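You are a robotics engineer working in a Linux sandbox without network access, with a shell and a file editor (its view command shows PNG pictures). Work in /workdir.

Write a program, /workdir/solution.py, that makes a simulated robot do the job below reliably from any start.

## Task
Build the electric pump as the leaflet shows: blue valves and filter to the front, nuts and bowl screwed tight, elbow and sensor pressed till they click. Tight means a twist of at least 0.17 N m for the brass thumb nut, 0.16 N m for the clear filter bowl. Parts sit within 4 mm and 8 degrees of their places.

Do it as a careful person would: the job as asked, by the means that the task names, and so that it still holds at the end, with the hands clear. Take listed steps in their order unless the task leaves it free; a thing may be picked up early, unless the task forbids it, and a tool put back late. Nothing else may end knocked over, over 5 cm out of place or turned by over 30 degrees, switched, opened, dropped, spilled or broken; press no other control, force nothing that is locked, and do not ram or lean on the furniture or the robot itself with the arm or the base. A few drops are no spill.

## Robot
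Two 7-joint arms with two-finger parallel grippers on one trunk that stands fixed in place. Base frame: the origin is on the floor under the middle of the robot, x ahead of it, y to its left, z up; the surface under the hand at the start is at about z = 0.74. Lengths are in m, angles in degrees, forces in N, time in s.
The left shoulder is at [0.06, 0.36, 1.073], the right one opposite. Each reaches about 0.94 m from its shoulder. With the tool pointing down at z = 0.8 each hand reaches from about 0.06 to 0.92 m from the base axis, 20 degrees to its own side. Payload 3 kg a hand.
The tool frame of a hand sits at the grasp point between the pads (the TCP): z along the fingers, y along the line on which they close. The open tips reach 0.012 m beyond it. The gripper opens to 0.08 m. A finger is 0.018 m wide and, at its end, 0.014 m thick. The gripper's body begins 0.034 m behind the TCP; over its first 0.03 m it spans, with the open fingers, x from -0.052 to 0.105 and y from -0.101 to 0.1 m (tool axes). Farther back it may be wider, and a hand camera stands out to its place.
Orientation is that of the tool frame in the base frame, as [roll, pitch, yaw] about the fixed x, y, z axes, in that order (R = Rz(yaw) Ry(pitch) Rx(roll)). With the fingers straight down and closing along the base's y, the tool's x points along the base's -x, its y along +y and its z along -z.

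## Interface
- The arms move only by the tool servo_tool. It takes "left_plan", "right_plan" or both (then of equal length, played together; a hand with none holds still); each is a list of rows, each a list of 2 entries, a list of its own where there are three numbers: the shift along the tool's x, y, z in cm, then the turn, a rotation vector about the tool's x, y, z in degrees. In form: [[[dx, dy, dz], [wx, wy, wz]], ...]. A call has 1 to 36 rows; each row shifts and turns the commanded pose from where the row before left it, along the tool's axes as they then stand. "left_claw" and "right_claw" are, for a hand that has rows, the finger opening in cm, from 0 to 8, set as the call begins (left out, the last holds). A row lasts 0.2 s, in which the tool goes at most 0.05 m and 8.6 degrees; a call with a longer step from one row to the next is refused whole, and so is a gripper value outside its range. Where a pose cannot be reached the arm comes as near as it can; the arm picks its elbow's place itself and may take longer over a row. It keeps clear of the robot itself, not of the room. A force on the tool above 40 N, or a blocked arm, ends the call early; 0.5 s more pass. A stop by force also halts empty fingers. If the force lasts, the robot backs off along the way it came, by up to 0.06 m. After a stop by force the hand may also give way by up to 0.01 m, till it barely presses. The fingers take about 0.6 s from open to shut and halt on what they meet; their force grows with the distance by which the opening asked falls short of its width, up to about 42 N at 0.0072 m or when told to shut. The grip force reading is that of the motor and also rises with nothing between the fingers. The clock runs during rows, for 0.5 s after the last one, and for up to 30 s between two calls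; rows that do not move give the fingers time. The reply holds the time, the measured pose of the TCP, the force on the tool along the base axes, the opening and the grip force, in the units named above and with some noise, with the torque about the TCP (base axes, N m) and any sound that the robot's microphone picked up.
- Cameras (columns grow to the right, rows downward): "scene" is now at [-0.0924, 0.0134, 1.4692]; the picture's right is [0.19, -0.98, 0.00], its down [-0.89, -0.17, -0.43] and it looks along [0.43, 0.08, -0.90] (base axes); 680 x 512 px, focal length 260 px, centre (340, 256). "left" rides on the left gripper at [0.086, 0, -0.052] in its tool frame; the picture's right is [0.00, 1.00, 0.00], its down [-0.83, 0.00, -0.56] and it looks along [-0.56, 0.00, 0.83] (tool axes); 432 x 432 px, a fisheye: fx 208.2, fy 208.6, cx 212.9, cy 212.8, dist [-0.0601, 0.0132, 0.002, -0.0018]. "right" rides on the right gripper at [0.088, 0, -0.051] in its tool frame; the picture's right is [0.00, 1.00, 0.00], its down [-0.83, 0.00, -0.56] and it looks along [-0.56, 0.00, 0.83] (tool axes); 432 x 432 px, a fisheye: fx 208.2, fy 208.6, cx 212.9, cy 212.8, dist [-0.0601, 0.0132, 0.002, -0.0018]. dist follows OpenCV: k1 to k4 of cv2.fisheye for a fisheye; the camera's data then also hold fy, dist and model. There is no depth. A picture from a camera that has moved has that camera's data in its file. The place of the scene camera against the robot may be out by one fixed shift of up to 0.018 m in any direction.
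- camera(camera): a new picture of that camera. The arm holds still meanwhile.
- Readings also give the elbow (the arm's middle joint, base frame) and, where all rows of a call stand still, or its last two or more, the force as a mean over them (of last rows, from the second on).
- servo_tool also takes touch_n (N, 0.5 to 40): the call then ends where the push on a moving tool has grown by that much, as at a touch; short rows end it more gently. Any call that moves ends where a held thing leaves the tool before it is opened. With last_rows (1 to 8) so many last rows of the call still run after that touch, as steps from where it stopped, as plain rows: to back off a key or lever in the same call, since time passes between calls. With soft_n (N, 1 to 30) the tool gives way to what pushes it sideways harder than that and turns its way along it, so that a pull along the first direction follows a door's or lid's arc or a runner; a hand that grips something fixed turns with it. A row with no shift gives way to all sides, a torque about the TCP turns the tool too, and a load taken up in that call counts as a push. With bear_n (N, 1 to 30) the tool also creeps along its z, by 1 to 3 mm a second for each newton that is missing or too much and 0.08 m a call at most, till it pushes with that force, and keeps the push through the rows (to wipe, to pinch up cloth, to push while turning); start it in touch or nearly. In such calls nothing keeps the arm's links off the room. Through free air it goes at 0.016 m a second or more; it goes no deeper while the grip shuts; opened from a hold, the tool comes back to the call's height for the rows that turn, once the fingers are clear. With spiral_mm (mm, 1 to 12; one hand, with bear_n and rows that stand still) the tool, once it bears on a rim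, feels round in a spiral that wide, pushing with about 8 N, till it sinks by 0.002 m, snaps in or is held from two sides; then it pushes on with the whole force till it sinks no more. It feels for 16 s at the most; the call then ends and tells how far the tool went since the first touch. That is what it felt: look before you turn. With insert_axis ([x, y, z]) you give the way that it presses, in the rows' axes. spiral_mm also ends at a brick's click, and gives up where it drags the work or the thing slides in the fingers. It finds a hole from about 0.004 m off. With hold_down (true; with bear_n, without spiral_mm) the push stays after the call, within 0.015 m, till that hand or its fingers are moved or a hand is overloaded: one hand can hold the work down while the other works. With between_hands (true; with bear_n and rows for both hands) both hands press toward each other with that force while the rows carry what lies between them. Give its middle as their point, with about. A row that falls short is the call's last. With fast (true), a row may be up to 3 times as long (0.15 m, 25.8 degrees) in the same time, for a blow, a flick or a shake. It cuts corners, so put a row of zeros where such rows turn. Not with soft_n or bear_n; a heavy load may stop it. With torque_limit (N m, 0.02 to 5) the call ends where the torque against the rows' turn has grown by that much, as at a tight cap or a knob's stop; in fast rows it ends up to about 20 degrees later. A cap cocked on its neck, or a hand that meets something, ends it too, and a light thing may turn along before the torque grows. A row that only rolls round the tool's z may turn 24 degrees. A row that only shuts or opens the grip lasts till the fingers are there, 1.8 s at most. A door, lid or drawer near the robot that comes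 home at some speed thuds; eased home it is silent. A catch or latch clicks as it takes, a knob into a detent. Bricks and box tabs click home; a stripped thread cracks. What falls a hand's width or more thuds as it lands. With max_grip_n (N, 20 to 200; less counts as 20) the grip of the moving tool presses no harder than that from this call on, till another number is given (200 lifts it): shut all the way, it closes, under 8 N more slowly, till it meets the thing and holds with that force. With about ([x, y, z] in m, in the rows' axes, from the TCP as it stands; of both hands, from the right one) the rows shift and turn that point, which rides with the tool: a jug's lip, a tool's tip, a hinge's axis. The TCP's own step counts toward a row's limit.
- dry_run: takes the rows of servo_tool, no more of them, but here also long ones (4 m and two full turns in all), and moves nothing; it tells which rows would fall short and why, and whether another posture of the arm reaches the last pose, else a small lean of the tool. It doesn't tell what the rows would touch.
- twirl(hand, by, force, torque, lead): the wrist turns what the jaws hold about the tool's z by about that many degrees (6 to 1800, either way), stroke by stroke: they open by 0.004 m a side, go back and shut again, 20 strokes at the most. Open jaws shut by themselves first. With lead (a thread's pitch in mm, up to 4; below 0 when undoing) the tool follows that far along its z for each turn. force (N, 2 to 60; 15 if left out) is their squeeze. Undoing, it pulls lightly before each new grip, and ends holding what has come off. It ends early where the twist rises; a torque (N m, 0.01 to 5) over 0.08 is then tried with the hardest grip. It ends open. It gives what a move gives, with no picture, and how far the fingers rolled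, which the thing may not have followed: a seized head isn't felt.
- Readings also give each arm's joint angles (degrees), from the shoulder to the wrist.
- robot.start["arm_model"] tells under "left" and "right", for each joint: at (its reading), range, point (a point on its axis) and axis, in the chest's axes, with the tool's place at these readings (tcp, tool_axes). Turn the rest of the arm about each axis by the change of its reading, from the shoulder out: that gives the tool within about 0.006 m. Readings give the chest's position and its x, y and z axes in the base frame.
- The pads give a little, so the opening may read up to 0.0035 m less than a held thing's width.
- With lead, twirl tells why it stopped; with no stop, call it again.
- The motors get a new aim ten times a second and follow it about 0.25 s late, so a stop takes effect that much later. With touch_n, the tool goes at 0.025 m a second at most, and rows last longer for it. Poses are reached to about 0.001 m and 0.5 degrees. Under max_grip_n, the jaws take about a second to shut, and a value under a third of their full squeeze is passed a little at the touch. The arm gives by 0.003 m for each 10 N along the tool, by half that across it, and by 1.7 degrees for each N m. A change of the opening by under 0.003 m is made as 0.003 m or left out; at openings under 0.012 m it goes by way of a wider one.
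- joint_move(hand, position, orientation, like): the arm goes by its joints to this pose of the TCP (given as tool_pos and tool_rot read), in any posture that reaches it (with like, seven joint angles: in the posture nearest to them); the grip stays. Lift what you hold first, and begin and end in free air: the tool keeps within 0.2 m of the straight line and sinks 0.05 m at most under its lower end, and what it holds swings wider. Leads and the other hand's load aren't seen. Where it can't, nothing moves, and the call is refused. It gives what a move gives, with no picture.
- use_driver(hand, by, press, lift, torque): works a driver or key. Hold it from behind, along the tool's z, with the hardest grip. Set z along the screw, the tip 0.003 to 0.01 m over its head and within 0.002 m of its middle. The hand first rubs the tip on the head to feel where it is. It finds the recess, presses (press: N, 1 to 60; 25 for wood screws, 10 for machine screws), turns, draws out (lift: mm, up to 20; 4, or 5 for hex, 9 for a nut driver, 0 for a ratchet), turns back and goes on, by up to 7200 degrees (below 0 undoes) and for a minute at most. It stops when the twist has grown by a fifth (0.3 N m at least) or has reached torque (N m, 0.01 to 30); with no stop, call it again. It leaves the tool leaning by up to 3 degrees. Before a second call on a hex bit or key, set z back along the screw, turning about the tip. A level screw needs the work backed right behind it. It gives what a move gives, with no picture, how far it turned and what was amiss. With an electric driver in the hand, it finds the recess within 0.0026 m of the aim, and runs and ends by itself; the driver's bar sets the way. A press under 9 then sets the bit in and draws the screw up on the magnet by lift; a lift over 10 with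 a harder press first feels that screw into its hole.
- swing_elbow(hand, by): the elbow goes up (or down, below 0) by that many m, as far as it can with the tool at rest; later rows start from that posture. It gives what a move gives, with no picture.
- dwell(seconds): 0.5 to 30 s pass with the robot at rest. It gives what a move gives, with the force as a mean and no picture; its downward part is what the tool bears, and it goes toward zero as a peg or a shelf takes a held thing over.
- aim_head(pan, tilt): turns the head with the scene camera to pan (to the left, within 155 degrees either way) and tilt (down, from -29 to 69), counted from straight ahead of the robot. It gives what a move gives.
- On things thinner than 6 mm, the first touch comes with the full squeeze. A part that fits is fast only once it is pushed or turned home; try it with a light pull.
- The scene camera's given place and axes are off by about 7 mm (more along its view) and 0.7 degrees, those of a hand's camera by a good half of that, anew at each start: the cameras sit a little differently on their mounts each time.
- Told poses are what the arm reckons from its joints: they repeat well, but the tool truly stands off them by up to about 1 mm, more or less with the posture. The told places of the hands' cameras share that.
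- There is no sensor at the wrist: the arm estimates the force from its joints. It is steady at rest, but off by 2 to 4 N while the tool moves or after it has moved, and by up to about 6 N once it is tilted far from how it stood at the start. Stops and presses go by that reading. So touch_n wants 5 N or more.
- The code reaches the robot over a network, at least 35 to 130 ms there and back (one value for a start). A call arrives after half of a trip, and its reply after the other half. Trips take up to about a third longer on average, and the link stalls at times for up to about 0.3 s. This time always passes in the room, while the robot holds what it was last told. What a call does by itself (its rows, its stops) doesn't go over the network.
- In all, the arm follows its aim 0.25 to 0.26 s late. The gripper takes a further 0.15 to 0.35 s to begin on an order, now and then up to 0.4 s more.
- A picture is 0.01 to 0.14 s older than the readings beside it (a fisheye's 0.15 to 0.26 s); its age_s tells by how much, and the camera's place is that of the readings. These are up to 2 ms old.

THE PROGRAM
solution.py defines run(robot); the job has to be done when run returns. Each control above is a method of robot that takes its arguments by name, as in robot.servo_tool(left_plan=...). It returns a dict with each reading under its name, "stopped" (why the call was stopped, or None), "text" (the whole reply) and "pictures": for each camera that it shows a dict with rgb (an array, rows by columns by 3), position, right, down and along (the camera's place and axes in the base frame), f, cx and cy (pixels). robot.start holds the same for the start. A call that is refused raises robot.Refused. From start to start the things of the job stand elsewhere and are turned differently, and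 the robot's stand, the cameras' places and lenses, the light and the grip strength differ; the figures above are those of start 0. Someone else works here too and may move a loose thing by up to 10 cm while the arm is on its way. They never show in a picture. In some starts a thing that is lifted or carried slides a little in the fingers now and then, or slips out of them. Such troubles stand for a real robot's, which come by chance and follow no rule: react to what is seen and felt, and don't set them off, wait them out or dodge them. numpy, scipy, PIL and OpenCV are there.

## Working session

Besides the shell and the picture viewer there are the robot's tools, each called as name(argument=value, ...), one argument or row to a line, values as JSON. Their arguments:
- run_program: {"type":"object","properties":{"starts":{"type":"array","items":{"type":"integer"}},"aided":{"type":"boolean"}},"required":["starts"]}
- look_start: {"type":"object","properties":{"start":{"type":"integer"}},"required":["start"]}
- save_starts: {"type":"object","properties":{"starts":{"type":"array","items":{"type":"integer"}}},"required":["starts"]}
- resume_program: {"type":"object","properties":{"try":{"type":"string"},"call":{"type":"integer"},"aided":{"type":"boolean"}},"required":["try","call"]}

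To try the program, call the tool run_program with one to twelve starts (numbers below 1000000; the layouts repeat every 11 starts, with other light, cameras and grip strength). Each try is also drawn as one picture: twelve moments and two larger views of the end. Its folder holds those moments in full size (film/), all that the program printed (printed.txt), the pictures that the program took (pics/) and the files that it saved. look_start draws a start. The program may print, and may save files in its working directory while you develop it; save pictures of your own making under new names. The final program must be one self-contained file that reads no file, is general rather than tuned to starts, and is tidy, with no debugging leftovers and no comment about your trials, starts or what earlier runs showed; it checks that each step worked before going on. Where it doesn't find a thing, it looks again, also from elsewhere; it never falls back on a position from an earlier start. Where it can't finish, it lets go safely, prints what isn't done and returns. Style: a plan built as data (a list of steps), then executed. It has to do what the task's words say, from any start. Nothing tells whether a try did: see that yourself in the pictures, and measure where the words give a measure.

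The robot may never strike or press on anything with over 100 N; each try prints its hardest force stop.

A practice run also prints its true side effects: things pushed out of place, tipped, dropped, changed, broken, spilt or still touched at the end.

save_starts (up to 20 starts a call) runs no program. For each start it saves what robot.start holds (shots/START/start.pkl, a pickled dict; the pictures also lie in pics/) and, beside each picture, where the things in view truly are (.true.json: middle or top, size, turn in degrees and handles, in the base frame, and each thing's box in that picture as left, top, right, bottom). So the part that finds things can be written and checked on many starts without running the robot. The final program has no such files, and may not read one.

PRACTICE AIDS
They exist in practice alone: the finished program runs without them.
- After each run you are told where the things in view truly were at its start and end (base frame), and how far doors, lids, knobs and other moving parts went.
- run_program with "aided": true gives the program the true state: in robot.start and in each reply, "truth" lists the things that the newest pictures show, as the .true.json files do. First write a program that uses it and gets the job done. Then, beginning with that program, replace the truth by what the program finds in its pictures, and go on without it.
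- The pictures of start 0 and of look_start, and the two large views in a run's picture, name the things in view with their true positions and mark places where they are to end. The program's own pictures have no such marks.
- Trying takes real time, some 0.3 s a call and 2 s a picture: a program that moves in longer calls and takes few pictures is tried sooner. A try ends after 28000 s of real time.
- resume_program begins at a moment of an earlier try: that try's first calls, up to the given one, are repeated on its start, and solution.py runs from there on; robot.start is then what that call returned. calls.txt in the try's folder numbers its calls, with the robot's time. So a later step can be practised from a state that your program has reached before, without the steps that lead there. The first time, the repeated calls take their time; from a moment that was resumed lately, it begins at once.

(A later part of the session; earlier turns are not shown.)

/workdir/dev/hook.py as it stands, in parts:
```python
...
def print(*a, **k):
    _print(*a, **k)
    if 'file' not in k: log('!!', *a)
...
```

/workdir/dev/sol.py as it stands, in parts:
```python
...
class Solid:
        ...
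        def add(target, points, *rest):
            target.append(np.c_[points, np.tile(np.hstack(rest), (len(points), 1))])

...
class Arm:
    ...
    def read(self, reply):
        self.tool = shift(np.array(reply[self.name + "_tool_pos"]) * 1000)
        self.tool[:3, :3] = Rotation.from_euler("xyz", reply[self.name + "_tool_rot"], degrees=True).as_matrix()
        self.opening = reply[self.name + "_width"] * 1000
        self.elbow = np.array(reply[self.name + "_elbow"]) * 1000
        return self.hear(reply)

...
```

run_program(
  starts=[429,430,431,432,433,434,435,436,437,438,439],
  aided=true,
)

```text
start 429: the program ran to its end; ended at 2286 s after 727 calls; force stops 0; side effects: none; picture: runs/021_start429/film.png
truly, at the start (base frame, m): brass drive hub middle [0.642, 0.124, 0.748], turned -164.0 degrees; steel bearing middle [0.321, 0.017, 0.745], turned 134.0 degrees; grey drive housing middle [0.379, 0.153, 0.75], turned 95.0 degrees; black diaphragm middle [0.609, -0.03, 0.758], turned -90.0 degrees; orange piston middle [0.699, -0.171, 0.747], turned -136.0 degrees; orange piston middle [0.546, -0.106, 0.755], turned -2.0 degrees; cream valve plate middle [0.403, 0.329, 0.749], turned 86.0 degrees; blue inlet valve middle [0.387, 0.033, 0.755], turned -26.0 degrees; blue inlet valve middle [0.379, -0.1, 0.758], turned -90.0 degrees; red outlet valve middle [0.379, -0.045, 0.758], turned -90.0 degrees; red outlet valve middle [0.379, -0.155, 0.758], turned -90.0 degrees; black pump head middle [0.43, 0.482, 0.756], turned 70.0 degrees; gauze filter middle [0.584, -0.125, 0.766], turned -90.0 degrees; brass thumb nut middle [0.439, -0.125, 0.755], turned -90.0 degrees; brass thumb nut middle [0.504, -0.125, 0.755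], turned -90.0 degrees; clear filter bowl middle [0.557, -0.181, 0.766], turned -16.0 degrees
truly, at the end (base frame, m): grey drive housing middle [0.494, 0.16, 0.851], turned 89.0 degrees; black diaphragm middle [0.494, 0.159, 0.863], turned -91.0 degrees; cream valve plate middle [0.494, 0.159, 0.875], turned -90.0 degrees; black pump head middle [0.486, 0.161, 0.9], turned -90.0 degrees; gauze filter middle [0.446, 0.16, 0.92], turned 151.0 degrees; brass thumb nut middle [0.494, 0.118, 0.911], turned 152.0 degrees; brass thumb nut middle [0.494, 0.202, 0.911], turned 155.0 degrees; clear filter bowl middle [0.445, 0.161, 0.926], turned 110.0 degrees; white hose elbow middle [0.532, 0.15, 0.919], turned -102.0 degrees; green pressure sensor middle [0.378, 0.24, 0.754], turned 170.0 degrees; black ribbed grip middle [0.374, -0.51, 0.75], turned -90.0 degrees; white pump barrel middle [0.464, -0.58, 0.785], turned -90.0 degrees; chrome spout middle [0.43, -0.42, 0.758], turned -90.0 degrees
left piston: the piston does not sit right
left blue valve: the blue valve does not sit right
left blue valve: the blue valve lies otherwise than it seemed
elbow in the rear port: the fingers missed the elbow
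elbow in the rear port: the elbow lies otherwise than it seemed
elbow in the rear port: the fingers missed the elbow
elbow in the rear port: the fingers missed the elbow
elbow in the rear port: the fingers missed the elbow
elbow in the rear port: the fingers missed the elbow
elbow in the rear port: the elbow lies otherwise than it seemed
elbow in the rear port: the fingers missed the elbow
elbow in the rear port: the fingers missed the elbow
elbow in the rear port: the elbow lies otherwise than it seemed
elbow in the rear port: the fingers missed the elbow
elbow in the rear port: the fingers missed the elbow
elbow in the rear port: the elbow lies otherwise than it seemed
elbow in the rear port: the elbow lies otherwise than it seemed
elbow in the rear port: there is no free way for the hand
Stopped: '>' not supported between instances of 'float' and 'dict'.  Not done: elbow in the rear port; sensor in the middle port.

start 430: the program ran to its end; ended at 1391 s after 451 calls; force stops 0; side effects: none; picture: runs/021_start430/film.png
truly, at the start (base frame, m): brass drive hub middle [0.586, 0.16, 0.748], turned 25.0 degrees; steel bearing middle [0.85, 0.168, 0.745], turned 16.0 degrees; grey drive housing middle [0.571, 0.257, 0.75], turned 33.0 degrees; black diaphragm middle [0.847, 0.014, 0.758], turned -90.0 degrees; orange piston middle [0.609, -0.231, 0.747], turned 99.0 degrees; orange piston middle [0.592, -0.149, 0.755], turned -127.0 degrees; cream valve plate middle [0.674, 0.391, 0.749], turned -99.0 degrees; blue inlet valve middle [0.617, 0.053, 0.758], turned -90.0 degrees; blue inlet valve middle [0.617, -0.057, 0.758], turned -90.0 degrees; red outlet valve middle [0.617, -0.002, 0.758], turned -90.0 degrees; red outlet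 valve middle [0.617, -0.112, 0.758], turned -90.0 degrees; black pump head middle [0.625, 0.609, 0.756], turned 151.0 degrees; gauze filter middle [0.822, -0.081, 0.766], turned -90.0 degrees; brass thumb nut middle [0.677, -0.082, 0.755], turned -90.0 degrees; brass thumb nut middle [0.742, -0.082, 0.755], turned -90.0 degrees; clear filter bowl middle [0.86, -0.156, 0.766], turned 158.0 degrees
truly, at the end (base frame, m): grey drive housing middle [0.695, 0.209, 0.851], turned 90.0 degrees; black diaphragm middle [0.694, 0.209, 0.863], turned -90.0 degrees; cream valve plate middle [0.694, 0.209, 0.875], turned -90.0 degrees; black pump head middle [0.688, 0.209, 0.9], turned -90.0 degrees; gauze filter middle [0.646, 0.21, 0.92], turned 32.0 degrees; brass thumb nut middle [0.694, 0.252, 0.911], turned 104.0 degrees; brass thumb nut middle [0.694, 0.168, 0.911], turned 154.0 degrees; clear filter bowl middle [0.647, 0.209, 0.926], turned 84.0 degrees; white hose elbow middle [0.736, 0.199, 0.919], turned -90.0 degrees; green pressure sensor middle [0.744, -0.145, 0.762], turned -90.0 degrees
diaphragm on the housing: the diaphragm lies otherwise than it seemed
right red valve: the red valve slipped out of the fingers
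right blue valve: the blue valve slipped out of the fingers
Stopped: '>' not supported between instances of 'float' and 'dict'.  Not done: elbow in the rear port; sensor in the middle port.

start 431: the program ran to its end; ended at 1844 s after 524 calls; force stops 1, the hardest at 47 N; side effects: none; picture: runs/021_start431/film.png
truly, at the start (base frame, m): brass drive hub middle [0.682, 0.057, 0.748], turned 71.0 degrees; steel bearing middle [0.837, 0.069, 0.745], turned 149.0 degrees; grey drive housing middle [0.607, 0.136, 0.75], turned -107.0 degrees; black diaphragm middle [0.888, -0.056, 0.758], turned -87.0 degrees; orange piston middle [0.634, -0.333, 0.747], turned 139.0 degrees; orange piston middle [0.77, -0.038, 0.755], turned 137.0 degrees; cream valve plate middle [0.647, 0.285, 0.749], turned 20.0 degrees; black pump head middle [0.66, 0.429, 0.756], turned 57.0 degrees; gauze filter middle [0.869, -0.152, 0.766], turned -87.0 degrees; brass thumb nut middle [0.724, -0.161, 0.755], turned -87.0 degrees; brass thumb nut middle [0.789, -0.157, 0.755], turned -87.0 degrees; clear filter bowl middle [0.897, -0.216, 0.766], turned -87.0 degrees; white hose elbow middle [0.728, -0.236, 0.769], turned -87.0 degrees; green pressure sensor middle [0.793, -0.222, 0.762], turned -87.0 degrees; chrome spout middle [0.68, -0.47, 0.758], turned -90.0 degrees
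truly, at the end (base frame, m): grey drive housing middle [0.743, 0.111, 0.851], turned -90.0 degrees; black diaphragm middle [0.743, 0.111, 0.863], turned 90.0 degrees; cream valve plate middle [0.743, 0.111, 0.875], turned -90.0 degrees; black pump head middle [0.737, 0.11, 0.9], turned -90.0 degrees; gauze filter middle [0.697, 0.111, 0.92], turned 60.0 degrees; brass thumb nut middle [0.744, 0.152, 0.911], turned 94.0 degrees; brass thumb nut middle [0.744, 0.068, 0.911], turned -107.0 degrees; clear filter bowl middle [0.696, 0.11, 0.926], turned -99.0 degrees; white hose elbow middle [0.785, 0.1, 0.919], turned -91.0 degrees; green pressure sensor middle [0.788, -0.224, 0.762], turned -89.0 degrees
bearing on the hub: the fingers met something on their way to the bearing
bearing on the hub: the bearing lies otherwise than it seemed
bearing on the hub: the bearing lies otherwise than it seemed
bearing on the hub: the bearing lies otherwise than it seemed
Stopped: '>' not supported between instances of 'float' and 'dict'.  Not done: elbow in the rear port; sensor in the middle port.

start 432: the program ran to its end; ended at 1569 s after 476 calls; force stops 0; side effects: none; picture: runs/021_start432/film.png
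truly, at the start (base frame, m): brass drive hub middle [0.656, -0.328, 0.748], turned 139.0 degrees; steel bearing middle [0.902, -0.247, 0.745], turned 93.0 degrees; grey drive housing middle [0.61, 0.256, 0.75], turned -158.0 degrees; black diaphragm middle [0.809, -0.08, 0.758], turned -90.0 degrees; orange piston middle [0.863, -0.197, 0.749], turned 28.0 degrees; orange piston middle [0.803, 0.073, 0.747], turned 99.0 degrees; cream valve plate middle [0.583, 0.089, 0.749], turned 154.0 degrees; blue inlet valve middle [0.579, -0.04, 0.758], turned -90.0 degrees; blue inlet valve middle [0.553, -0.139, 0.755], turned -104.0 degrees; red outlet valve middle [0.579, -0.095, 0.758], turned -90.0 degrees; red outlet valve middle [0.579, -0.205, 0.758], turned -90.0 degrees; black pump head middle [0.641, 0.535, 0.756], turned -16.0 degrees; gauze filter middle [0.784, -0.175, 0.766], turned -90.0 degrees; brass thumb nut middle [0.639, -0.175, 0.755], turned -90.0 degrees; brass thumb nut middle [0.704, -0.175, 0.755], turned -90.0 degrees; clear filter bowl middle [0.809, -0.24, 0.766], turned -90.0 degrees
truly, at the end (base frame, m): grey drive housing middle [0.695, 0.111, 0.851], turned -90.0 degrees; black diaphragm middle [0.695, 0.111, 0.863], turned -90.0 degrees; cream valve plate middle [0.695, 0.11, 0.875], turned -90.0 degrees; black pump head middle [0.688, 0.11, 0.9], turned -90.0 degrees; gauze filter middle [0.647, 0.11, 0.92], turned 67.0 degrees; brass thumb nut middle [0.694, 0.152, 0.911], turned 112.0 degrees; brass thumb nut middle [0.694, 0.068, 0.911], turned 179.0 degrees; clear filter bowl middle [0.647, 0.11, 0.926], turned -42.0 degrees; white hose elbow middle [0.736, 0.099, 0.919], turned -90.0 degrees; green pressure sensor middle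 [0.704, -0.24, 0.762], turned -90.0 degrees
left piston: the piston does not sit right
left blue valve: the blue valve lies otherwise than it seemed
elbow in the rear port: the elbow does not sit right
Stopped: '>' not supported between instances of 'float' and 'dict'.  Not done: elbow in the rear port; sensor in the middle port.

start 433: the program ran to its end; ended at 1498 s after 548 calls; force stops 0; side effects: ep valve on the floor; ep valve on the floor; picture: runs/021_start433/film.png
truly, at the start (base frame, m): brass drive hub middle [0.845, -0.149, 0.748], turned 114.0 degrees; steel bearing middle [0.551, 0.152, 0.745], turned -22.0 degrees; grey drive housing middle [0.591, 0.45, 0.75], turned 138.0 degrees; black diaphragm middle [0.759, -0.03, 0.758], turned -90.0 degrees; orange piston middle [0.607, -0.045, 0.755], turned -34.0 degrees; orange piston middle [0.482, 0.085, 0.747], turned 170.0 degrees; cream valve plate middle [0.619, 0.29, 0.749], turned -74.0 degrees; blue inlet valve middle [0.545, 0.015, 0.757], turned 24.0 degrees; blue inlet valve middle [0.529, -0.1, 0.758], turned -90.0 degrees; red outlet valve middle [0.529, -0.045, 0.758], turned -90.0 degrees; red outlet valve middle [0.529, -0.155, 0.758], turned -90.0 degrees; black pump head middle [0.609, 0.602, 0.756], turned 12.0 degrees; gauze filter middle [0.734, -0.125, 0.766], turned -90.0 degrees; brass thumb nut middle [0.589, -0.125, 0.755], turned -90.0 degrees; brass thumb nut middle [0.654, -0.125, 0.755], turned -90.0 degrees; clear filter bowl middle [0.759, -0.19, 0.766], turned -90.0 degrees
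truly, at the end (base frame, m): grey drive housing middle [0.644, 0.161, 0.851], turned 90.0 degrees; black diaphragm middle [0.644, 0.161, 0.863], turned -90.0 degrees; orange piston middle [0.644, 0.178, 0.869], turned -124.0 degrees; orange piston middle [0.643, 0.145, 0.869], turned -80.0 degrees; cream valve plate middle [0.69, 0.306, 0.767], turned -90.0 degrees; blue inlet valve middle [0.535, -0.01, 0.757], turned 24.0 degrees; blue inlet valve middle [0.519, -0.125, 0.758], turned -90.0 degrees; black pump head middle [0.609, 0.602, 0.756], turned 12.0 degrees; gauze filter middle [0.724, -0.149, 0.766], turned -90.0 degrees; brass thumb nut middle [0.579, -0.15, 0.755], turned -90.0 degrees; brass thumb nut middle [0.644, -0.15, 0.755], turned -90.0 degrees; clear filter bowl middle [0.749, -0.214, 0.766], turned -90.0 degrees; white hose elbow middle [0.579, -0.226, 0.769], turned -90.0 degrees; green pressure sensor middle [0.644, -0.215, 0.762], turned -90.0 degrees
housing on the studs: the housing is no longer there
left red valve: the red valve did not stay in its seat
left red valve: the red valve did not stay in its seat
left red valve: the red valve lies otherwise than it seemed
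left red valve: the red valve is no longer there
left red valve: the fingers missed the red valve
left red valve: the red valve is no longer there
left red valve: the red valve is no longer there
left red valve: the red valve is no longer there
left red valve: the red valve is no longer there
left red valve: the red valve did not stay in its seat
left red valve: the red valve is no longer there
left red valve: the red valve did not stay in its seat
left red valve: the elbow lies otherwise than it seemed
Stopped: no red valve is to be found.  Not done: left red valve; right red valve; left blue valve; right blue valve; pump head, filter socket to the front; left thumb nut; right thumb nut; filter in its socket; bowl over the filter; elbow in the rear port; sensor in the middle port.

start 434: the program ran to its end; ended at 1484 s after 460 calls; force stops 0; side effects: none; picture: runs/021_start434/film.png
truly, at the start (base frame, m): brass drive hub middle [0.597, -0.302, 0.754], turned 171.0 degrees; steel bearing middle [0.761, -0.016, 0.752], turned -113.0 degrees; grey drive housing middle [0.668, 0.323, 0.75], turned -69.0 degrees; black diaphragm middle [0.84, -0.093, 0.758], turned -88.0 degrees; orange piston middle [0.792, 0.091, 0.747], turned -79.0 degrees; orange piston middle [0.533, -0.085, 0.747], turned 67.0 degrees; cream valve plate middle [0.576, 0.106, 0.749], turned 136.0 degrees; blue inlet valve middle [0.609, -0.06, 0.758], turned -88.0 degrees; blue inlet valve middle [0.613, -0.17, 0.758], turned -88.0 degrees; red outlet valve middle [0.611, -0.115, 0.758], turned -88.0 degrees; red outlet valve middle [0.614, -0.225, 0.758], turned -88.0 degrees; black pump head middle [0.62, 0.551, 0.756], turned 47.0 degrees; gauze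 filter middle [0.818, -0.189, 0.766], turned -88.0 degrees; brass thumb nut middle [0.674, -0.193, 0.755], turned -88.0 degrees; brass thumb nut middle [0.74, -0.209, 0.755], turned -103.0 degrees; clear filter bowl middle [0.845, -0.253, 0.766], turned -88.0 degrees
truly, at the end (base frame, m): grey drive housing middle [0.694, 0.111, 0.851], turned -90.0 degrees; black diaphragm middle [0.695, 0.111, 0.863], turned -90.0 degrees; cream valve plate middle [0.694, 0.111, 0.875], turned -90.0 degrees; black pump head middle [0.686, 0.111, 0.9], turned -90.0 degrees; gauze filter middle [0.646, 0.111, 0.92], turned -115.0 degrees; brass thumb nut middle [0.694, 0.152, 0.911], turned 108.0 degrees; brass thumb nut middle [0.694, 0.068, 0.911], turned 130.0 degrees; clear filter bowl middle [0.645, 0.111, 0.926], turned -10.0 degrees; white hose elbow middle [0.735, 0.1, 0.919], turned -90.0 degrees; green pressure sensor middle [0.74, -0.257, 0.762], turned -88.0 degrees
bearing on the hub: the bearing lies otherwise than it seemed
bearing on the hub: the bearing lies otherwise than it seemed
left piston: the piston is no longer there
Stopped: '>' not supported between instances of 'float' and 'dict'.  Not done: elbow in the rear port; sensor in the middle port.

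start 435: the program ran to its end; ended at 1443 s after 478 calls; force stops 0; side effects: none; picture: runs/021_start435/film.png
truly, at the start (base frame, m): brass drive hub middle [0.445, 0.089, 0.748], turned -145.0 degrees; steel bearing middle [0.796, -0.093, 0.745], turned -13.0 degrees; grey drive housing middle [0.486, 0.277, 0.75], turned -107.0 degrees; black diaphragm middle [0.709, -0.03, 0.758], turned -90.0 degrees; orange piston middle [0.415, -0.006, 0.747], turned -176.0 degrees; orange piston middle [0.587, -0.303, 0.747], turned -161.0 degrees; cream valve plate middle [0.606, 0.344, 0.749], turned -89.0 degrees; blue inlet valve middle [0.479, 0.01, 0.758], turned -90.0 degrees; blue inlet valve middle [0.479, -0.1, 0.758], turned -90.0 degrees; red outlet valve middle [0.461, -0.029, 0.755], turned 43.0 degrees; red outlet valve middle [0.479, -0.155, 0.758], turned -90.0 degrees; black pump head middle [0.533, 0.528, 0.756], turned 15.0 degrees; gauze filter middle [0.711, -0.117, 0.766], turned -25.0 degrees; brass thumb nut middle [0.539, -0.125, 0.755], turned -90.0 degrees; brass thumb nut middle [0.604, -0.125, 0.755], turned -90.0 degrees; clear filter bowl middle [0.709, -0.19, 0.766], turned -90.0 degrees
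truly, at the end (base frame, m): grey drive housing middle [0.594, 0.16, 0.851], turned -90.0 degrees; black diaphragm middle [0.594, 0.16, 0.863], turned -90.0 degrees; cream valve plate middle [0.593, 0.16, 0.875], turned -90.0 degrees; black pump head middle [0.587, 0.16, 0.9], turned -90.0 degrees; gauze filter middle [0.545, 0.16, 0.92], turned -119.0 degrees; brass thumb nut middle [0.594, 0.202, 0.911], turned 107.0 degrees; brass thumb nut middle [0.594, 0.118, 0.911], turned 152.0 degrees; clear filter bowl middle [0.546, 0.159, 0.926], turned -25.0 degrees; white hose elbow middle [0.633, 0.15, 0.919], turned -102.0 degrees; green pressure sensor middle [0.604, -0.19, 0.762], turned -89.0 degrees; black ribbed grip middle [0.474, -0.51, 0.75], turned -90.0 degrees
hub on the shaft: the fingers missed the hub
hub on the shaft: the fingers missed the hub
hub on the shaft: the fingers missed the hub
housing on the studs: the housing is no longer there
Stopped: '>' not supported between instances of 'float' and 'dict'.  Not done: elbow in the rear port; sensor in the middle port.

start 436: the program ran to its end; ended at 1455 s after 496 calls; force stops 0; side effects: none; picture: runs/021_start436/film.png
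truly, at the start (base frame, m): brass drive hub middle [0.5, 0.29, 0.748], turned 127.0 degrees; steel bearing middle [0.368, 0.223, 0.745], turned -115.0 degrees; grey drive housing middle [0.347, 0.33, 0.75], turned -104.0 degrees; black diaphragm middle [0.601, -0.022, 0.758], turned -83.0 degrees; orange piston middle [0.592, 0.168, 0.747], turned 127.0 degrees; orange piston middle [0.453, -0.025, 0.755], turned 152.0 degrees; cream valve plate middle [0.465, 0.394, 0.749], turned -107.0 degrees; blue inlet valve middle [0.368, -0.009, 0.758], turned -83.0 degrees; blue inlet valve middle [0.381, -0.118, 0.758], turned -83.0 degrees; red outlet valve middle [0.374, -0.063, 0.758], turned -83.0 degrees; red outlet valve middle [0.385, -0.155, 0.757], turned 114.0 degrees; black pump head middle [0.419, 0.575, 0.756], turned -6.0 degrees; gauze filter middle [0.587, -0.119, 0.766], turned -83.0 degrees; brass thumb nut middle [0.452, -0.125, 0.755], turned 137.0 degrees; brass thumb nut middle [0.508, -0.129, 0.755], turned -83.0 degrees; clear filter bowl middle [0.62, -0.181, 0.766], turned -83.0 degrees
truly, at the end (base frame, m): grey drive housing middle [0.493, 0.159, 0.851], turned -90.0 degrees; black diaphragm middle [0.494, 0.159, 0.863], turned -90.0 degrees; cream valve plate middle [0.493, 0.159, 0.875], turned -90.0 degrees; black pump head middle [0.487, 0.161, 0.9], turned -90.0 degrees; gauze filter middle [0.447, 0.161, 0.92], turned 37.0 degrees; brass thumb nut middle [0.494, 0.202, 0.911], turned 49.0 degrees; brass thumb nut middle [0.494, 0.118, 0.911], turned -177.0 degrees; clear filter bowl middle [0.446, 0.161, 0.926], turned -112.0 degrees; white hose elbow middle [0.534, 0.15, 0.919], turned -101.0 degrees; green pressure sensor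 middle [0.515, -0.193, 0.762], turned -83.0 degrees; black ribbed grip middle [0.374, -0.51, 0.75], turned -90.0 degrees; white pump barrel middle [0.464, -0.58, 0.785], turned -90.0 degrees; chrome spout middle [0.43, -0.42, 0.758], turned -90.0 degrees
hub on the shaft: the fingers missed the hub
hub on the shaft: the hub is no longer there
right red valve: the hand did not arrive: the arm fell short
right red valve: the hand did not arrive: the arm fell short
right red valve: the hand did not arrive: the arm fell short
right red valve: the hand did not arrive: the arm fell short
right red valve: the hand did not arrive: the arm fell short
right red valve: the hand did not arrive: the arm fell short
right red valve: the hand did not arrive: the arm fell short
right red valve: the hand did not arrive: stopped in row 3 (left hand): the arm was blocked; the commanded pose is now the measured one
left thumb nut: the thumb nut slipped out of the fingers
Stopped: '>' not supported between instances of 'float' and 'dict'.  Not done: elbow in the rear port; sensor in the middle port.

start 437: the program ran to its end; ended at 458 s after 209 calls; force stops 0; side effects: none; picture: runs/021_start437/film.png
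truly, at the start (base frame, m): brass drive hub middle [0.528, 0.146, 0.748], turned 28.0 degrees; steel bearing middle [0.266, 0.064, 0.745], turned 116.0 degrees; grey drive housing middle [0.315, 0.224, 0.75], turned -28.0 degrees; black diaphragm middle [0.559, 0.02, 0.758], turned -90.0 degrees; orange piston middle [0.652, -0.003, 0.747], turned -6.0 degrees; orange piston middle [0.36, 0.117, 0.747], turned 97.0 degrees; cream valve plate middle [0.329, 0.355, 0.749], turned -124.0 degrees; blue inlet valve middle [0.329, 0.06, 0.758], turned -90.0 degrees; blue inlet valve middle [0.329, -0.05, 0.758], turned -90.0 degrees; red outlet valve middle [0.32, 0.028, 0.755], turned -179.0 degrees; red outlet valve middle [0.329, -0.105, 0.758], turned -90.0 degrees; black pump head middle [0.38, 0.56, 0.756], turned -166.0 degrees; gauze filter middle [0.534, -0.075, 0.766], turned -90.0 degrees; brass thumb nut middle [0.389, -0.075, 0.755], turned -90.0 degrees; brass thumb nut middle [0.454, -0.075, 0.755], turned -90.0 degrees; clear filter bowl middle [0.559, -0.14, 0.766], turned -90.0 degrees
truly, at the end (base frame, m): grey drive housing middle [0.444, 0.211, 0.851], turned 90.0 degrees; black diaphragm middle [0.444, 0.211, 0.863], turned -90.0 degrees; orange piston middle [0.444, 0.196, 0.869], turned -105.0 degrees; orange piston middle [0.443, 0.226, 0.872], turned 105.0 degrees; cream valve plate middle [0.329, 0.354, 0.749], turned -124.0 degrees; blue inlet valve middle [0.329, 0.06, 0.758], turned -90.0 degrees; blue inlet valve middle [0.329, -0.05, 0.758], turned -90.0 degrees; red outlet valve middle [0.32, 0.028, 0.755], turned -179.0 degrees; red outlet valve middle [0.329, -0.105, 0.758], turned -90.0 degrees; black pump head middle [0.38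, 0.56, 0.756], turned -166.0 degrees; gauze filter middle [0.534, -0.075, 0.766], turned -90.0 degrees; brass thumb nut middle [0.389, -0.075, 0.755], turned -90.0 degrees; brass thumb nut middle [0.454, -0.075, 0.755], turned -90.0 degrees; clear filter bowl middle [0.559, -0.14, 0.766], turned -90.0 degrees; white hose elbow middle [0.375, -0.159, 0.757], turned -5.0 degrees; green pressure sensor middle [0.454, -0.14, 0.762], turned -90.0 degrees
 the front: the hand did not arrive: the arm fell short
valve plate, blue rings to the front: the hand did not arrive: the arm fell short
valve plate, blue rings to the front: the hand did not arrive: the arm fell short
valve plate, blue rings to the front: the hand did not arrive: the arm fell short
valve plate, blue rings to the front: the hand did not arrive: the arm fell short
valve plate, blue rings to the front: the hand did not arrive: the arm fell short
valve plate, blue rings to the front: the hand did not arrive: the arm fell short
valve plate, blue rings to the front: the hand did not arrive: the arm fell short
valve plate, blue rings to the front: the hand did not arrive: the arm fell short
valve plate, blue rings to the front: the hand did not arrive: the arm fell short
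valve plate, blue rings to the front: the hand did not arrive: the arm fell short
valve plate, blue rings to the front: the hand did not arrive: the arm fell short
valve plate, blue rings to the front: the hand did not arrive: the arm fell short
valve plate, blue rings to the front: the hand did not arrive: the arm fell short
valve plate, blue rings to the front: the hand did not arrive: the arm fell short
valve plate, blue rings to the front: the hand did not arrive: the arm fell short
valve plate, blue rings to the front: the hand did not arrive: the arm fell short
valve plate, blue rings to the front: the hand did not arrive: the arm fell short
valve plate, blue rings to the front: the hand did not arrive: the arm fell short
valve plate, blue rings to the front: the hand did not arrive: the arm fell short
valve plate, blue rings to the front: the hand did not arrive: the arm fell short
valve plate, blue rings to the front: the hand did not arrive: the arm fell short
valve plate, blue rings to the front: the hand did not arrive: the arm fell short
valve plate, blue rings to the front: the hand did not arrive: the arm fell short
valve plate, blue rings to the front: the hand did not arrive: the arm fell short
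valve plate, blue rings to the front: the hand did not arrive: the arm fell short
valve plate, blue rings to the front: the hand did not arrive: the arm fell short
Stopped: too many setbacks.  Not done: valve plate, blue rings to the front; left red valve; right red valve; left blue valve; right blue valve; pump head, filter socket to the front; left thumb nut; right thumb nut; filter in its socket; bowl over the filter; elbow in the rear port; sensor in the middle port.

start 438: the program ran to its end; ended at 1442 s after 465 calls; force stops 0; side effects: none; picture: runs/021_start438/film.png
truly, at the start (base frame, m): brass drive hub middle [0.611, -0.366, 0.748], turned 145.0 degrees; steel bearing middle [0.891, -0.139, 0.745], turned -169.0 degrees; grey drive housing middle [0.593, 0.34, 0.75], turned 42.0 degrees; black diaphragm middle [0.804, -0.074, 0.758], turned -90.0 degrees; orange piston middle [0.596, 0.183, 0.747], turned 38.0 degrees; orange piston middle [0.552, -0.339, 0.747], turned -93.0 degrees; cream valve plate middle [0.828, 0.088, 0.749], turned 172.0 degrees; blue inlet valve middle [0.56, -0.048, 0.757], turned 56.0 degrees; red outlet valve middle [0.574, -0.091, 0.758], turned -90.0 degrees; black pump head middle [0.595, 0.484, 0.756], turned 86.0 degrees; gauze filter middle [0.779, -0.17, 0.766], turned -90.0 degrees; brass thumb nut middle [0.634, -0.171, 0.755], turned -90.0 degrees; brass thumb nut middle [0.699, -0.17, 0.755], turned -90.0 degrees; clear filter bowl middle [0.813, -0.223, 0.766], turned 111.0 degrees; white hose elbow middle [0.635, -0.246, 0.769], turned -90.0 degrees; green pressure sensor middle [0.7, -0.235, 0.762], turned -90.0 degrees
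truly, at the end (base frame, m): grey drive housing middle [0.694, 0.11, 0.851], turned 90.0 degrees; black diaphragm middle [0.694, 0.11, 0.863], turned -90.0 degrees; cream valve plate middle [0.693, 0.11, 0.875], turned -90.0 degrees; black pump head middle [0.686, 0.11, 0.9], turned -90.0 degrees; gauze filter middle [0.645, 0.11, 0.92], turned 175.0 degrees; brass thumb nut middle [0.694, 0.152, 0.911], turned 106.0 degrees; brass thumb nut middle [0.694, 0.068, 0.911], turned -171.0 degrees; clear filter bowl middle [0.645, 0.11, 0.926], turned 151.0 degrees; white hose elbow middle [0.734, 0.099, 0.919], turned -93.0 degrees; green pressure sensor middle [0.7, -0.236, 0.762], turned -89.0 degrees
hub on the shaft: the fingers missed the hub
right red valve: the fingers missed the red valve
Stopped: '>' not supported between instances of 'float' and 'dict'.  Not done: elbow in the rear port; sensor in the middle port.

start 439: the program ran to its end; ended at 1264 s after 390 calls; force stops 1, the hardest at 40 N; side effects: none; picture: runs/021_start439/film.png
truly, at the start (base frame, m): brass drive hub middle [0.317, -0.227, 0.748], turned -152.0 degrees; steel bearing middle [0.531, 0.01, 0.753], turned 106.0 degrees; grey drive housing middle [0.359, 0.17, 0.75], turned -74.0 degrees; black diaphragm middle [0.624, -0.035, 0.758], turned -91.0 degrees; orange piston middle [0.625, 0.123, 0.747], turned -10.0 degrees; orange piston middle [0.709, -0.07, 0.747], turned 114.0 degrees; cream valve plate middle [0.335, 0.319, 0.749], turned 81.0 degrees; blue inlet valve middle [0.395, 0.007, 0.758], turned -91.0 degrees; blue inlet valve middle [0.394, -0.103, 0.758], turned -91.0 degrees; red outlet valve middle [0.394, -0.048, 0.758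], turned -91.0 degrees; red outlet valve middle [0.393, -0.158, 0.758], turned -91.0 degrees; black pump head middle [0.392, 0.466, 0.756], turned -168.0 degrees; gauze filter middle [0.591, -0.144, 0.766], turned 160.0 degrees; brass thumb nut middle [0.445, -0.143, 0.755], turned 96.0 degrees; brass thumb nut middle [0.519, -0.129, 0.755], turned -91.0 degrees; clear filter bowl middle [0.623, -0.195, 0.766], turned -91.0 degrees
truly, at the end (base frame, m): grey drive housing middle [0.494, 0.161, 0.851], turned -91.0 degrees; black diaphragm middle [0.494, 0.161, 0.863], turned -91.0 degrees; cream valve plate middle [0.494, 0.161, 0.875], turned -90.0 degrees; black pump head middle [0.486, 0.16, 0.9], turned -90.0 degrees; gauze filter middle [0.445, 0.16, 0.92], turned 72.0 degrees; brass thumb nut middle [0.494, 0.202, 0.911], turned 32.0 degrees; brass thumb nut middle [0.494, 0.118, 0.911], turned 151.0 degrees; clear filter bowl middle [0.445, 0.16, 0.926], turned -108.0 degrees; white hose elbow middle [0.533, 0.149, 0.919], turned -99.0 degrees; green pressure sensor middle [0.518, -0.194, 0.762], turned -91.0 degrees; black ribbed grip middle [0.374, -0.51, 0.75], turned -90.0 degrees; white pump barrel middle [0.464, -0.58, 0.785], turned -90.0 degrees; chrome spout middle [0.43, -0.42, 0.758], turned -90.0 degrees; electric pump leaflet middle [0.606, 0.488, 0.873], turned -99.0 degrees
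left piston: the fingers met something on their way to the piston
filter in its socket: the filter is no longer there
Stopped: '>' not supported between instances of 'float' and 'dict'.  Not done: elbow in the rear port; sensor in the middle port.
```

```bash
cd /workdir; sed -i 's/\bTWIST\b/INJECTED/g' dev/hook.py && grep -n INJECTED dev/hook.py | cut -c1-100; python3 - <<'EOF'
import ast
def names(f):
    out=set()
    for n in ast.parse(open(f).read()).body:
        if isinstance(n,(ast.FunctionDef,ast.ClassDef)): out.add(n.name)
        elif isinstance(n,ast.Assign): out|={x.id for t in n.targets for x in ast.walk(t) if isinstance(x,ast.Name)}
    return out
print('shared names:',names('dev/sol.py')&names('dev/hook.py'))
EOF
echo ==== 433; sed -n '/== valve plate/,$p' runs/021_start433/log.txt | cut -c1-165 | head -90
```

```text
108:INJECTED = {}; INJECT = True
112:    if kind in (ELBOW, SENSOR) and kind not in INJECTED and INJECT and abs(G.job.bench.pump[1, 3
113:        INJECTED[kind] = 1; log('  INJECT'); return new @ turn(Z, 12)
shared names: {'Job', 'run'}
==== 433
153 384s == valve plate, blue rings to the front cpu 142
153 384s take valve plate [-100.  -17.] left c14 30 30 (0, 0, 25)
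158 398s   saw valve plate 0.52 moved 1 e[  7.9 -29.3  -0.3] tilt 0/0 yaw -0
165 412s   held w55.8 before e[  0.7 -30.3  -0.6] tilt 0/0 yaw -0 after e[  0.7 -30.3  -0.6] tilt 0/0 yaw -0
168 417s     servo  z 933.8 w 55.8 [-2.   0.9 -2. ] TOUCH  
169 434s     servo {'bear_n': 10, 'spiral_mm': 4} z 933.8 w 55.8 [0.7 3.4 6.4]   
169 434s   in 43.6
174 440s   inspect 0.15 [ 2.   0.  16.5] -89 e[  1.1 -31.6 -19.8] tilt 0/42 yaw 3
180 449s == left red valve cpu 152
180 449s take red valve [ 205. -115.] left c4 0 0 (-16, 12, 36.7)
184 466s   saw red valve 0.85 moved 1 e[ 0.9 -0.2 -0.4] tilt 0/0
191 481s   held w10.5 before e[ 0.5  0.1 -1.9] tilt 0/1 after e[ 0.5  0.1 -1.9] tilt 0/1
193 483s     servo  z 930.0 w 10.5 [ 1.3 -0.3  1.7] TOUCH  
194 484s     servo  z 930.3 w 10.5 [2.2 0.1 2.2] TOUCH  
195 497s     servo {'bear_n': 10, 'spiral_mm': 4} z 924.1 w 10.5 [1.  1.9 0.8] it sank and bears again, or is held from two sides  
196 499s     servo  z 924.1 w 10.5 [ 0.5  2.  -0.6] TOUCH  
197 510s     servo {'bear_n': 10, 'spiral_mm': 4} z 918.4 w 10.5 [1.3 1.3 0.3] it sank and bears again, or is held from two sides  
198 512s     servo  z 918.0 w 10.5 [1.1 1.  0.5] TOUCH  
199 527s     servo {'bear_n': 10, 'spiral_mm': 4} z 911.4 w 10.5 [ 0.8  0.3 -1. ] it sank and bears again, or is held from two sides  
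200 528s     servo  z 911.1 w 10.5 [ 0.4 -0.2  0.2] TOUCH  
203 532s   held w10.5 before e[ 0.7  0.4 -2. ] tilt 0/4 after e[ 0.7  0.4 -2. ] tilt 0/4
205 534s     servo  z 929.5 w 10.5 [-0.1  0.4 -1.3] TOUCH  
206 535s     servo  z 930.0 w 10.5 [ 1.1  0.6 -1. ] TOUCH  
207 553s     servo {'bear_n': 10, 'spiral_mm': 6} z 921.0 w 10.5 [ 1.4 -1.7  7.3]   
208 554s     servo  z 921.3 w 10.5 [ 1.1 -0.6  1.3] TOUCH  
209 569s     servo {'bear_n': 10, 'spiral_mm': 6} z 909.9 w 10.5 [-1.3 -0.3  1.1] it sank and bears again, or is held from two sides  
210 570s     servo  z 909.8 w 10.5 [-1.2  0.2 -0.9] TOUCH  
211 578s     servo {'bear_n': 10, 'spiral_mm': 6} z 904.4 w 10.5 [0.2 0.6 0.6] it sank and bears again, or is held from two sides  
212 579s     servo  z 903.7 w 10.5 [0.3 0.2 0.8] TOUCH  
212 579s   in 3.6
213 580s     servo  z 903.8 w 16.4 [-0.6 -1.  -0.4]  thud 
217 584s   inspect 0.22 [ 2.9 -2.5  9. ] -90 e[-64.   55.9 147.8] tilt 0/101
223 593s   FOUND red valve [43. 80.] 0.46 e[ 0.8 -0.2  0.3] tilt 101/101
223 593s !! left red valve: the red valve did not stay in its seat
223 593s take red valve [ 316. -114.] left c4 0 0 (-16, 12, 36.7)
227 602s   saw red valve 0.84 moved 1 e[ 0.9 -0.2 -0.4] tilt 0/0
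234 616s   held w10.5 before e[ 0.1 -0.2 -1.8] tilt 1/1 after e[ 0.1 -0.2 -1.8] tilt 1/1
236 618s     servo  z 930.4 w 10.5 [ 0.6 -1.1 -0.5] TOUCH  
237 620s     servo  z 929.6 w 10.5 [-0.5 -1.   0.5] TOUCH  
238 626s     servo {'bear_n': 10, 'spiral_mm': 4} z 920.3 w 10.5 [1.  0.2 2.6] it sank and bears again, or is held from two sides  
239 627s     servo  z 918.6 w 10.5 [ 1.4 -0.1 -0.1] TOUCH  
240 632s     servo {'bear_n': 10, 'spiral_mm': 4} z 912.2 w 10.5 [ 1.5 -0.9 -0.2] it sank and bears again, or is held from two sides  
241 633s     servo  z 910.2 w 10.5 [ 2.4 -0.6  0.5] TOUCH  
242 639s     servo {'bear_n': 10, 'spiral_mm': 4} z 897.2 w 10.5 [ 0.1 -0.2  0.9] it sank and bears again, or is held from two sides  
242 639s   in -2.6
243 641s     servo  z 897.2 w 15.6 [-0.6 -0.1 -0.2]  thud, thud 
247 645s   inspect -0.16 [0.7 1.3 0. ] -90 e[-66.3  59.7 138.8] tilt 0/101
253 652s !! left red valve: the red valve did not stay in its seat
253 652s take red valve [39. 78.] right c37 41 41 to [  32. -109.]
258 670s   saw red valve 0.50 moved 4 e[ 1.1 -0.7  0.3] tilt 101/101
258 670s   FOUND red valve [  3. 160.] 0.48 e[ 1.4 -0.6  0.3] tilt 101/101
258 670s !! left red valve: the red valve lies otherwise than it seemed
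258 670s slide red valve [43. 80.] left c6 [14.3 32. ] 15
263 709s   saw red valve 0.46 moved 1 e[ 0.7 -0.2  0.3] tilt 101/101
266 717s     servo  z 775.6 w 80.0 [-0.6  2.1 -0.2] TOUCH  
267 725s     servo {'bear_n': 5} z 767.9 w 80.0 [ 1.5  0.3 -0.6]   
268 727s take red valve [ 57. 112.] left c28 9 9 to [  28. -108.]
272 737s   LOST red valve 0.46 moved 0 e[23.7 -7.4  0.3] tilt 101/101
272 737s   FOUND red valve [48. 88.] 0.50 e[0.3 1.3 0.3] tilt 101/101
272 737s !! left red valve: the red valve is no longer there
272 737s take red valve [48. 88.] left c28 21 21 to [  21. -112.]
276 750s   saw red valve 0.61 moved 1 e[0.1 0.1 0.3] tilt 101/101
283 766s   held w13.3 before e[ 0.4 -1.   0.4] tilt 101/100 after e[ 0.4 -1.   0.4] tilt 101/100
286 772s     servo  z 757.2 w 13.3 [ 1.   1.7 -0.4] TOUCH  
288 776s take red valve [  28. -116.] right c17 11 90 (-16, -12, 36.7)
293 792s   saw red valve 0.65 moved 2 e[0.5 0.6 0.3] tilt 101/101
299 803s !! left red valve: the fingers missed the red valve
299 803s take red valve [  27. -116.] right c19 11 90 (-16, -12, 36.7)
303 812s   LOST red valve 0.65 moved 0 e[-22.5 -38.4   0.3] tilt 101/101
303 812s   FOUND red valve [-12. -92.] 0.64 e[1.4 0.7 0.3] tilt 101/101
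303 812s !! left red valve: the red valve is no longer there
303 812s slide red valve [  3. 159.] left c10 [ 60.6 -35. ] 13
309 855s   saw red valve 0.57 moved 2 e[-0.3  1.5  0.3] tilt 101/101
313 870s     servo {'bear_n': 5} z 754.5 w 80.0 [5.6 6.6 4.6]   
314 872s take red valve [ 62. 124.] left c27 9 9 to [188. -32.]
318 884s   LOST red valve 0.57 moved 0 e[-29.3 -47.2   0.3] tilt 101/101
318 884s   FOUND red valve [ 13. 153.] 0.57 e[0.5 1.3 0.3] tilt 101/101
318 884s !! left red valve: the red valve is no longer there
318 884s slide red valve [-12. -92.] right c4 [ -7.3 -34.2] 0
323 926s   saw red valve 0.54 moved 1 e[0.8 0.4 0.3] tilt 101/101
327 941s     servo {'bear_n': 5} z 752.2 w 80.0 [ 3.6 -1.1  7.4]   
328 944s take red valve [ -19. -127.] right c17 11 90 (-16, -12, 36.7)
332 953s   LOST red valve 0.54 moved 0 e[-23.5   4.7   0.3] tilt 101/101
332 953s   FOUND red valve [ -15. -102.] 0.58 e[0.6 0.  0.3] tilt 101/101
332 953s !! left red valve: the red valve is no longer there
332 953s slide red valve [ 13. 153.] left c7 [47.6 15.4] 5
337 998s   saw red valve 0.59 moved 1 e[0.6 0.7 0.3] tilt 101/101
341 1012s     servo {'bear_n': 5} z 756.2 w 80.0 [-2.1  7.   5.5]   
342 1015s take red valve [ 61. 169.] left c26 1 1 to [192. -39.]
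346 1027s   LOST red valve 0.59 moved 0 e[ 18.1 -26.9   0.3] tilt 101/101
```

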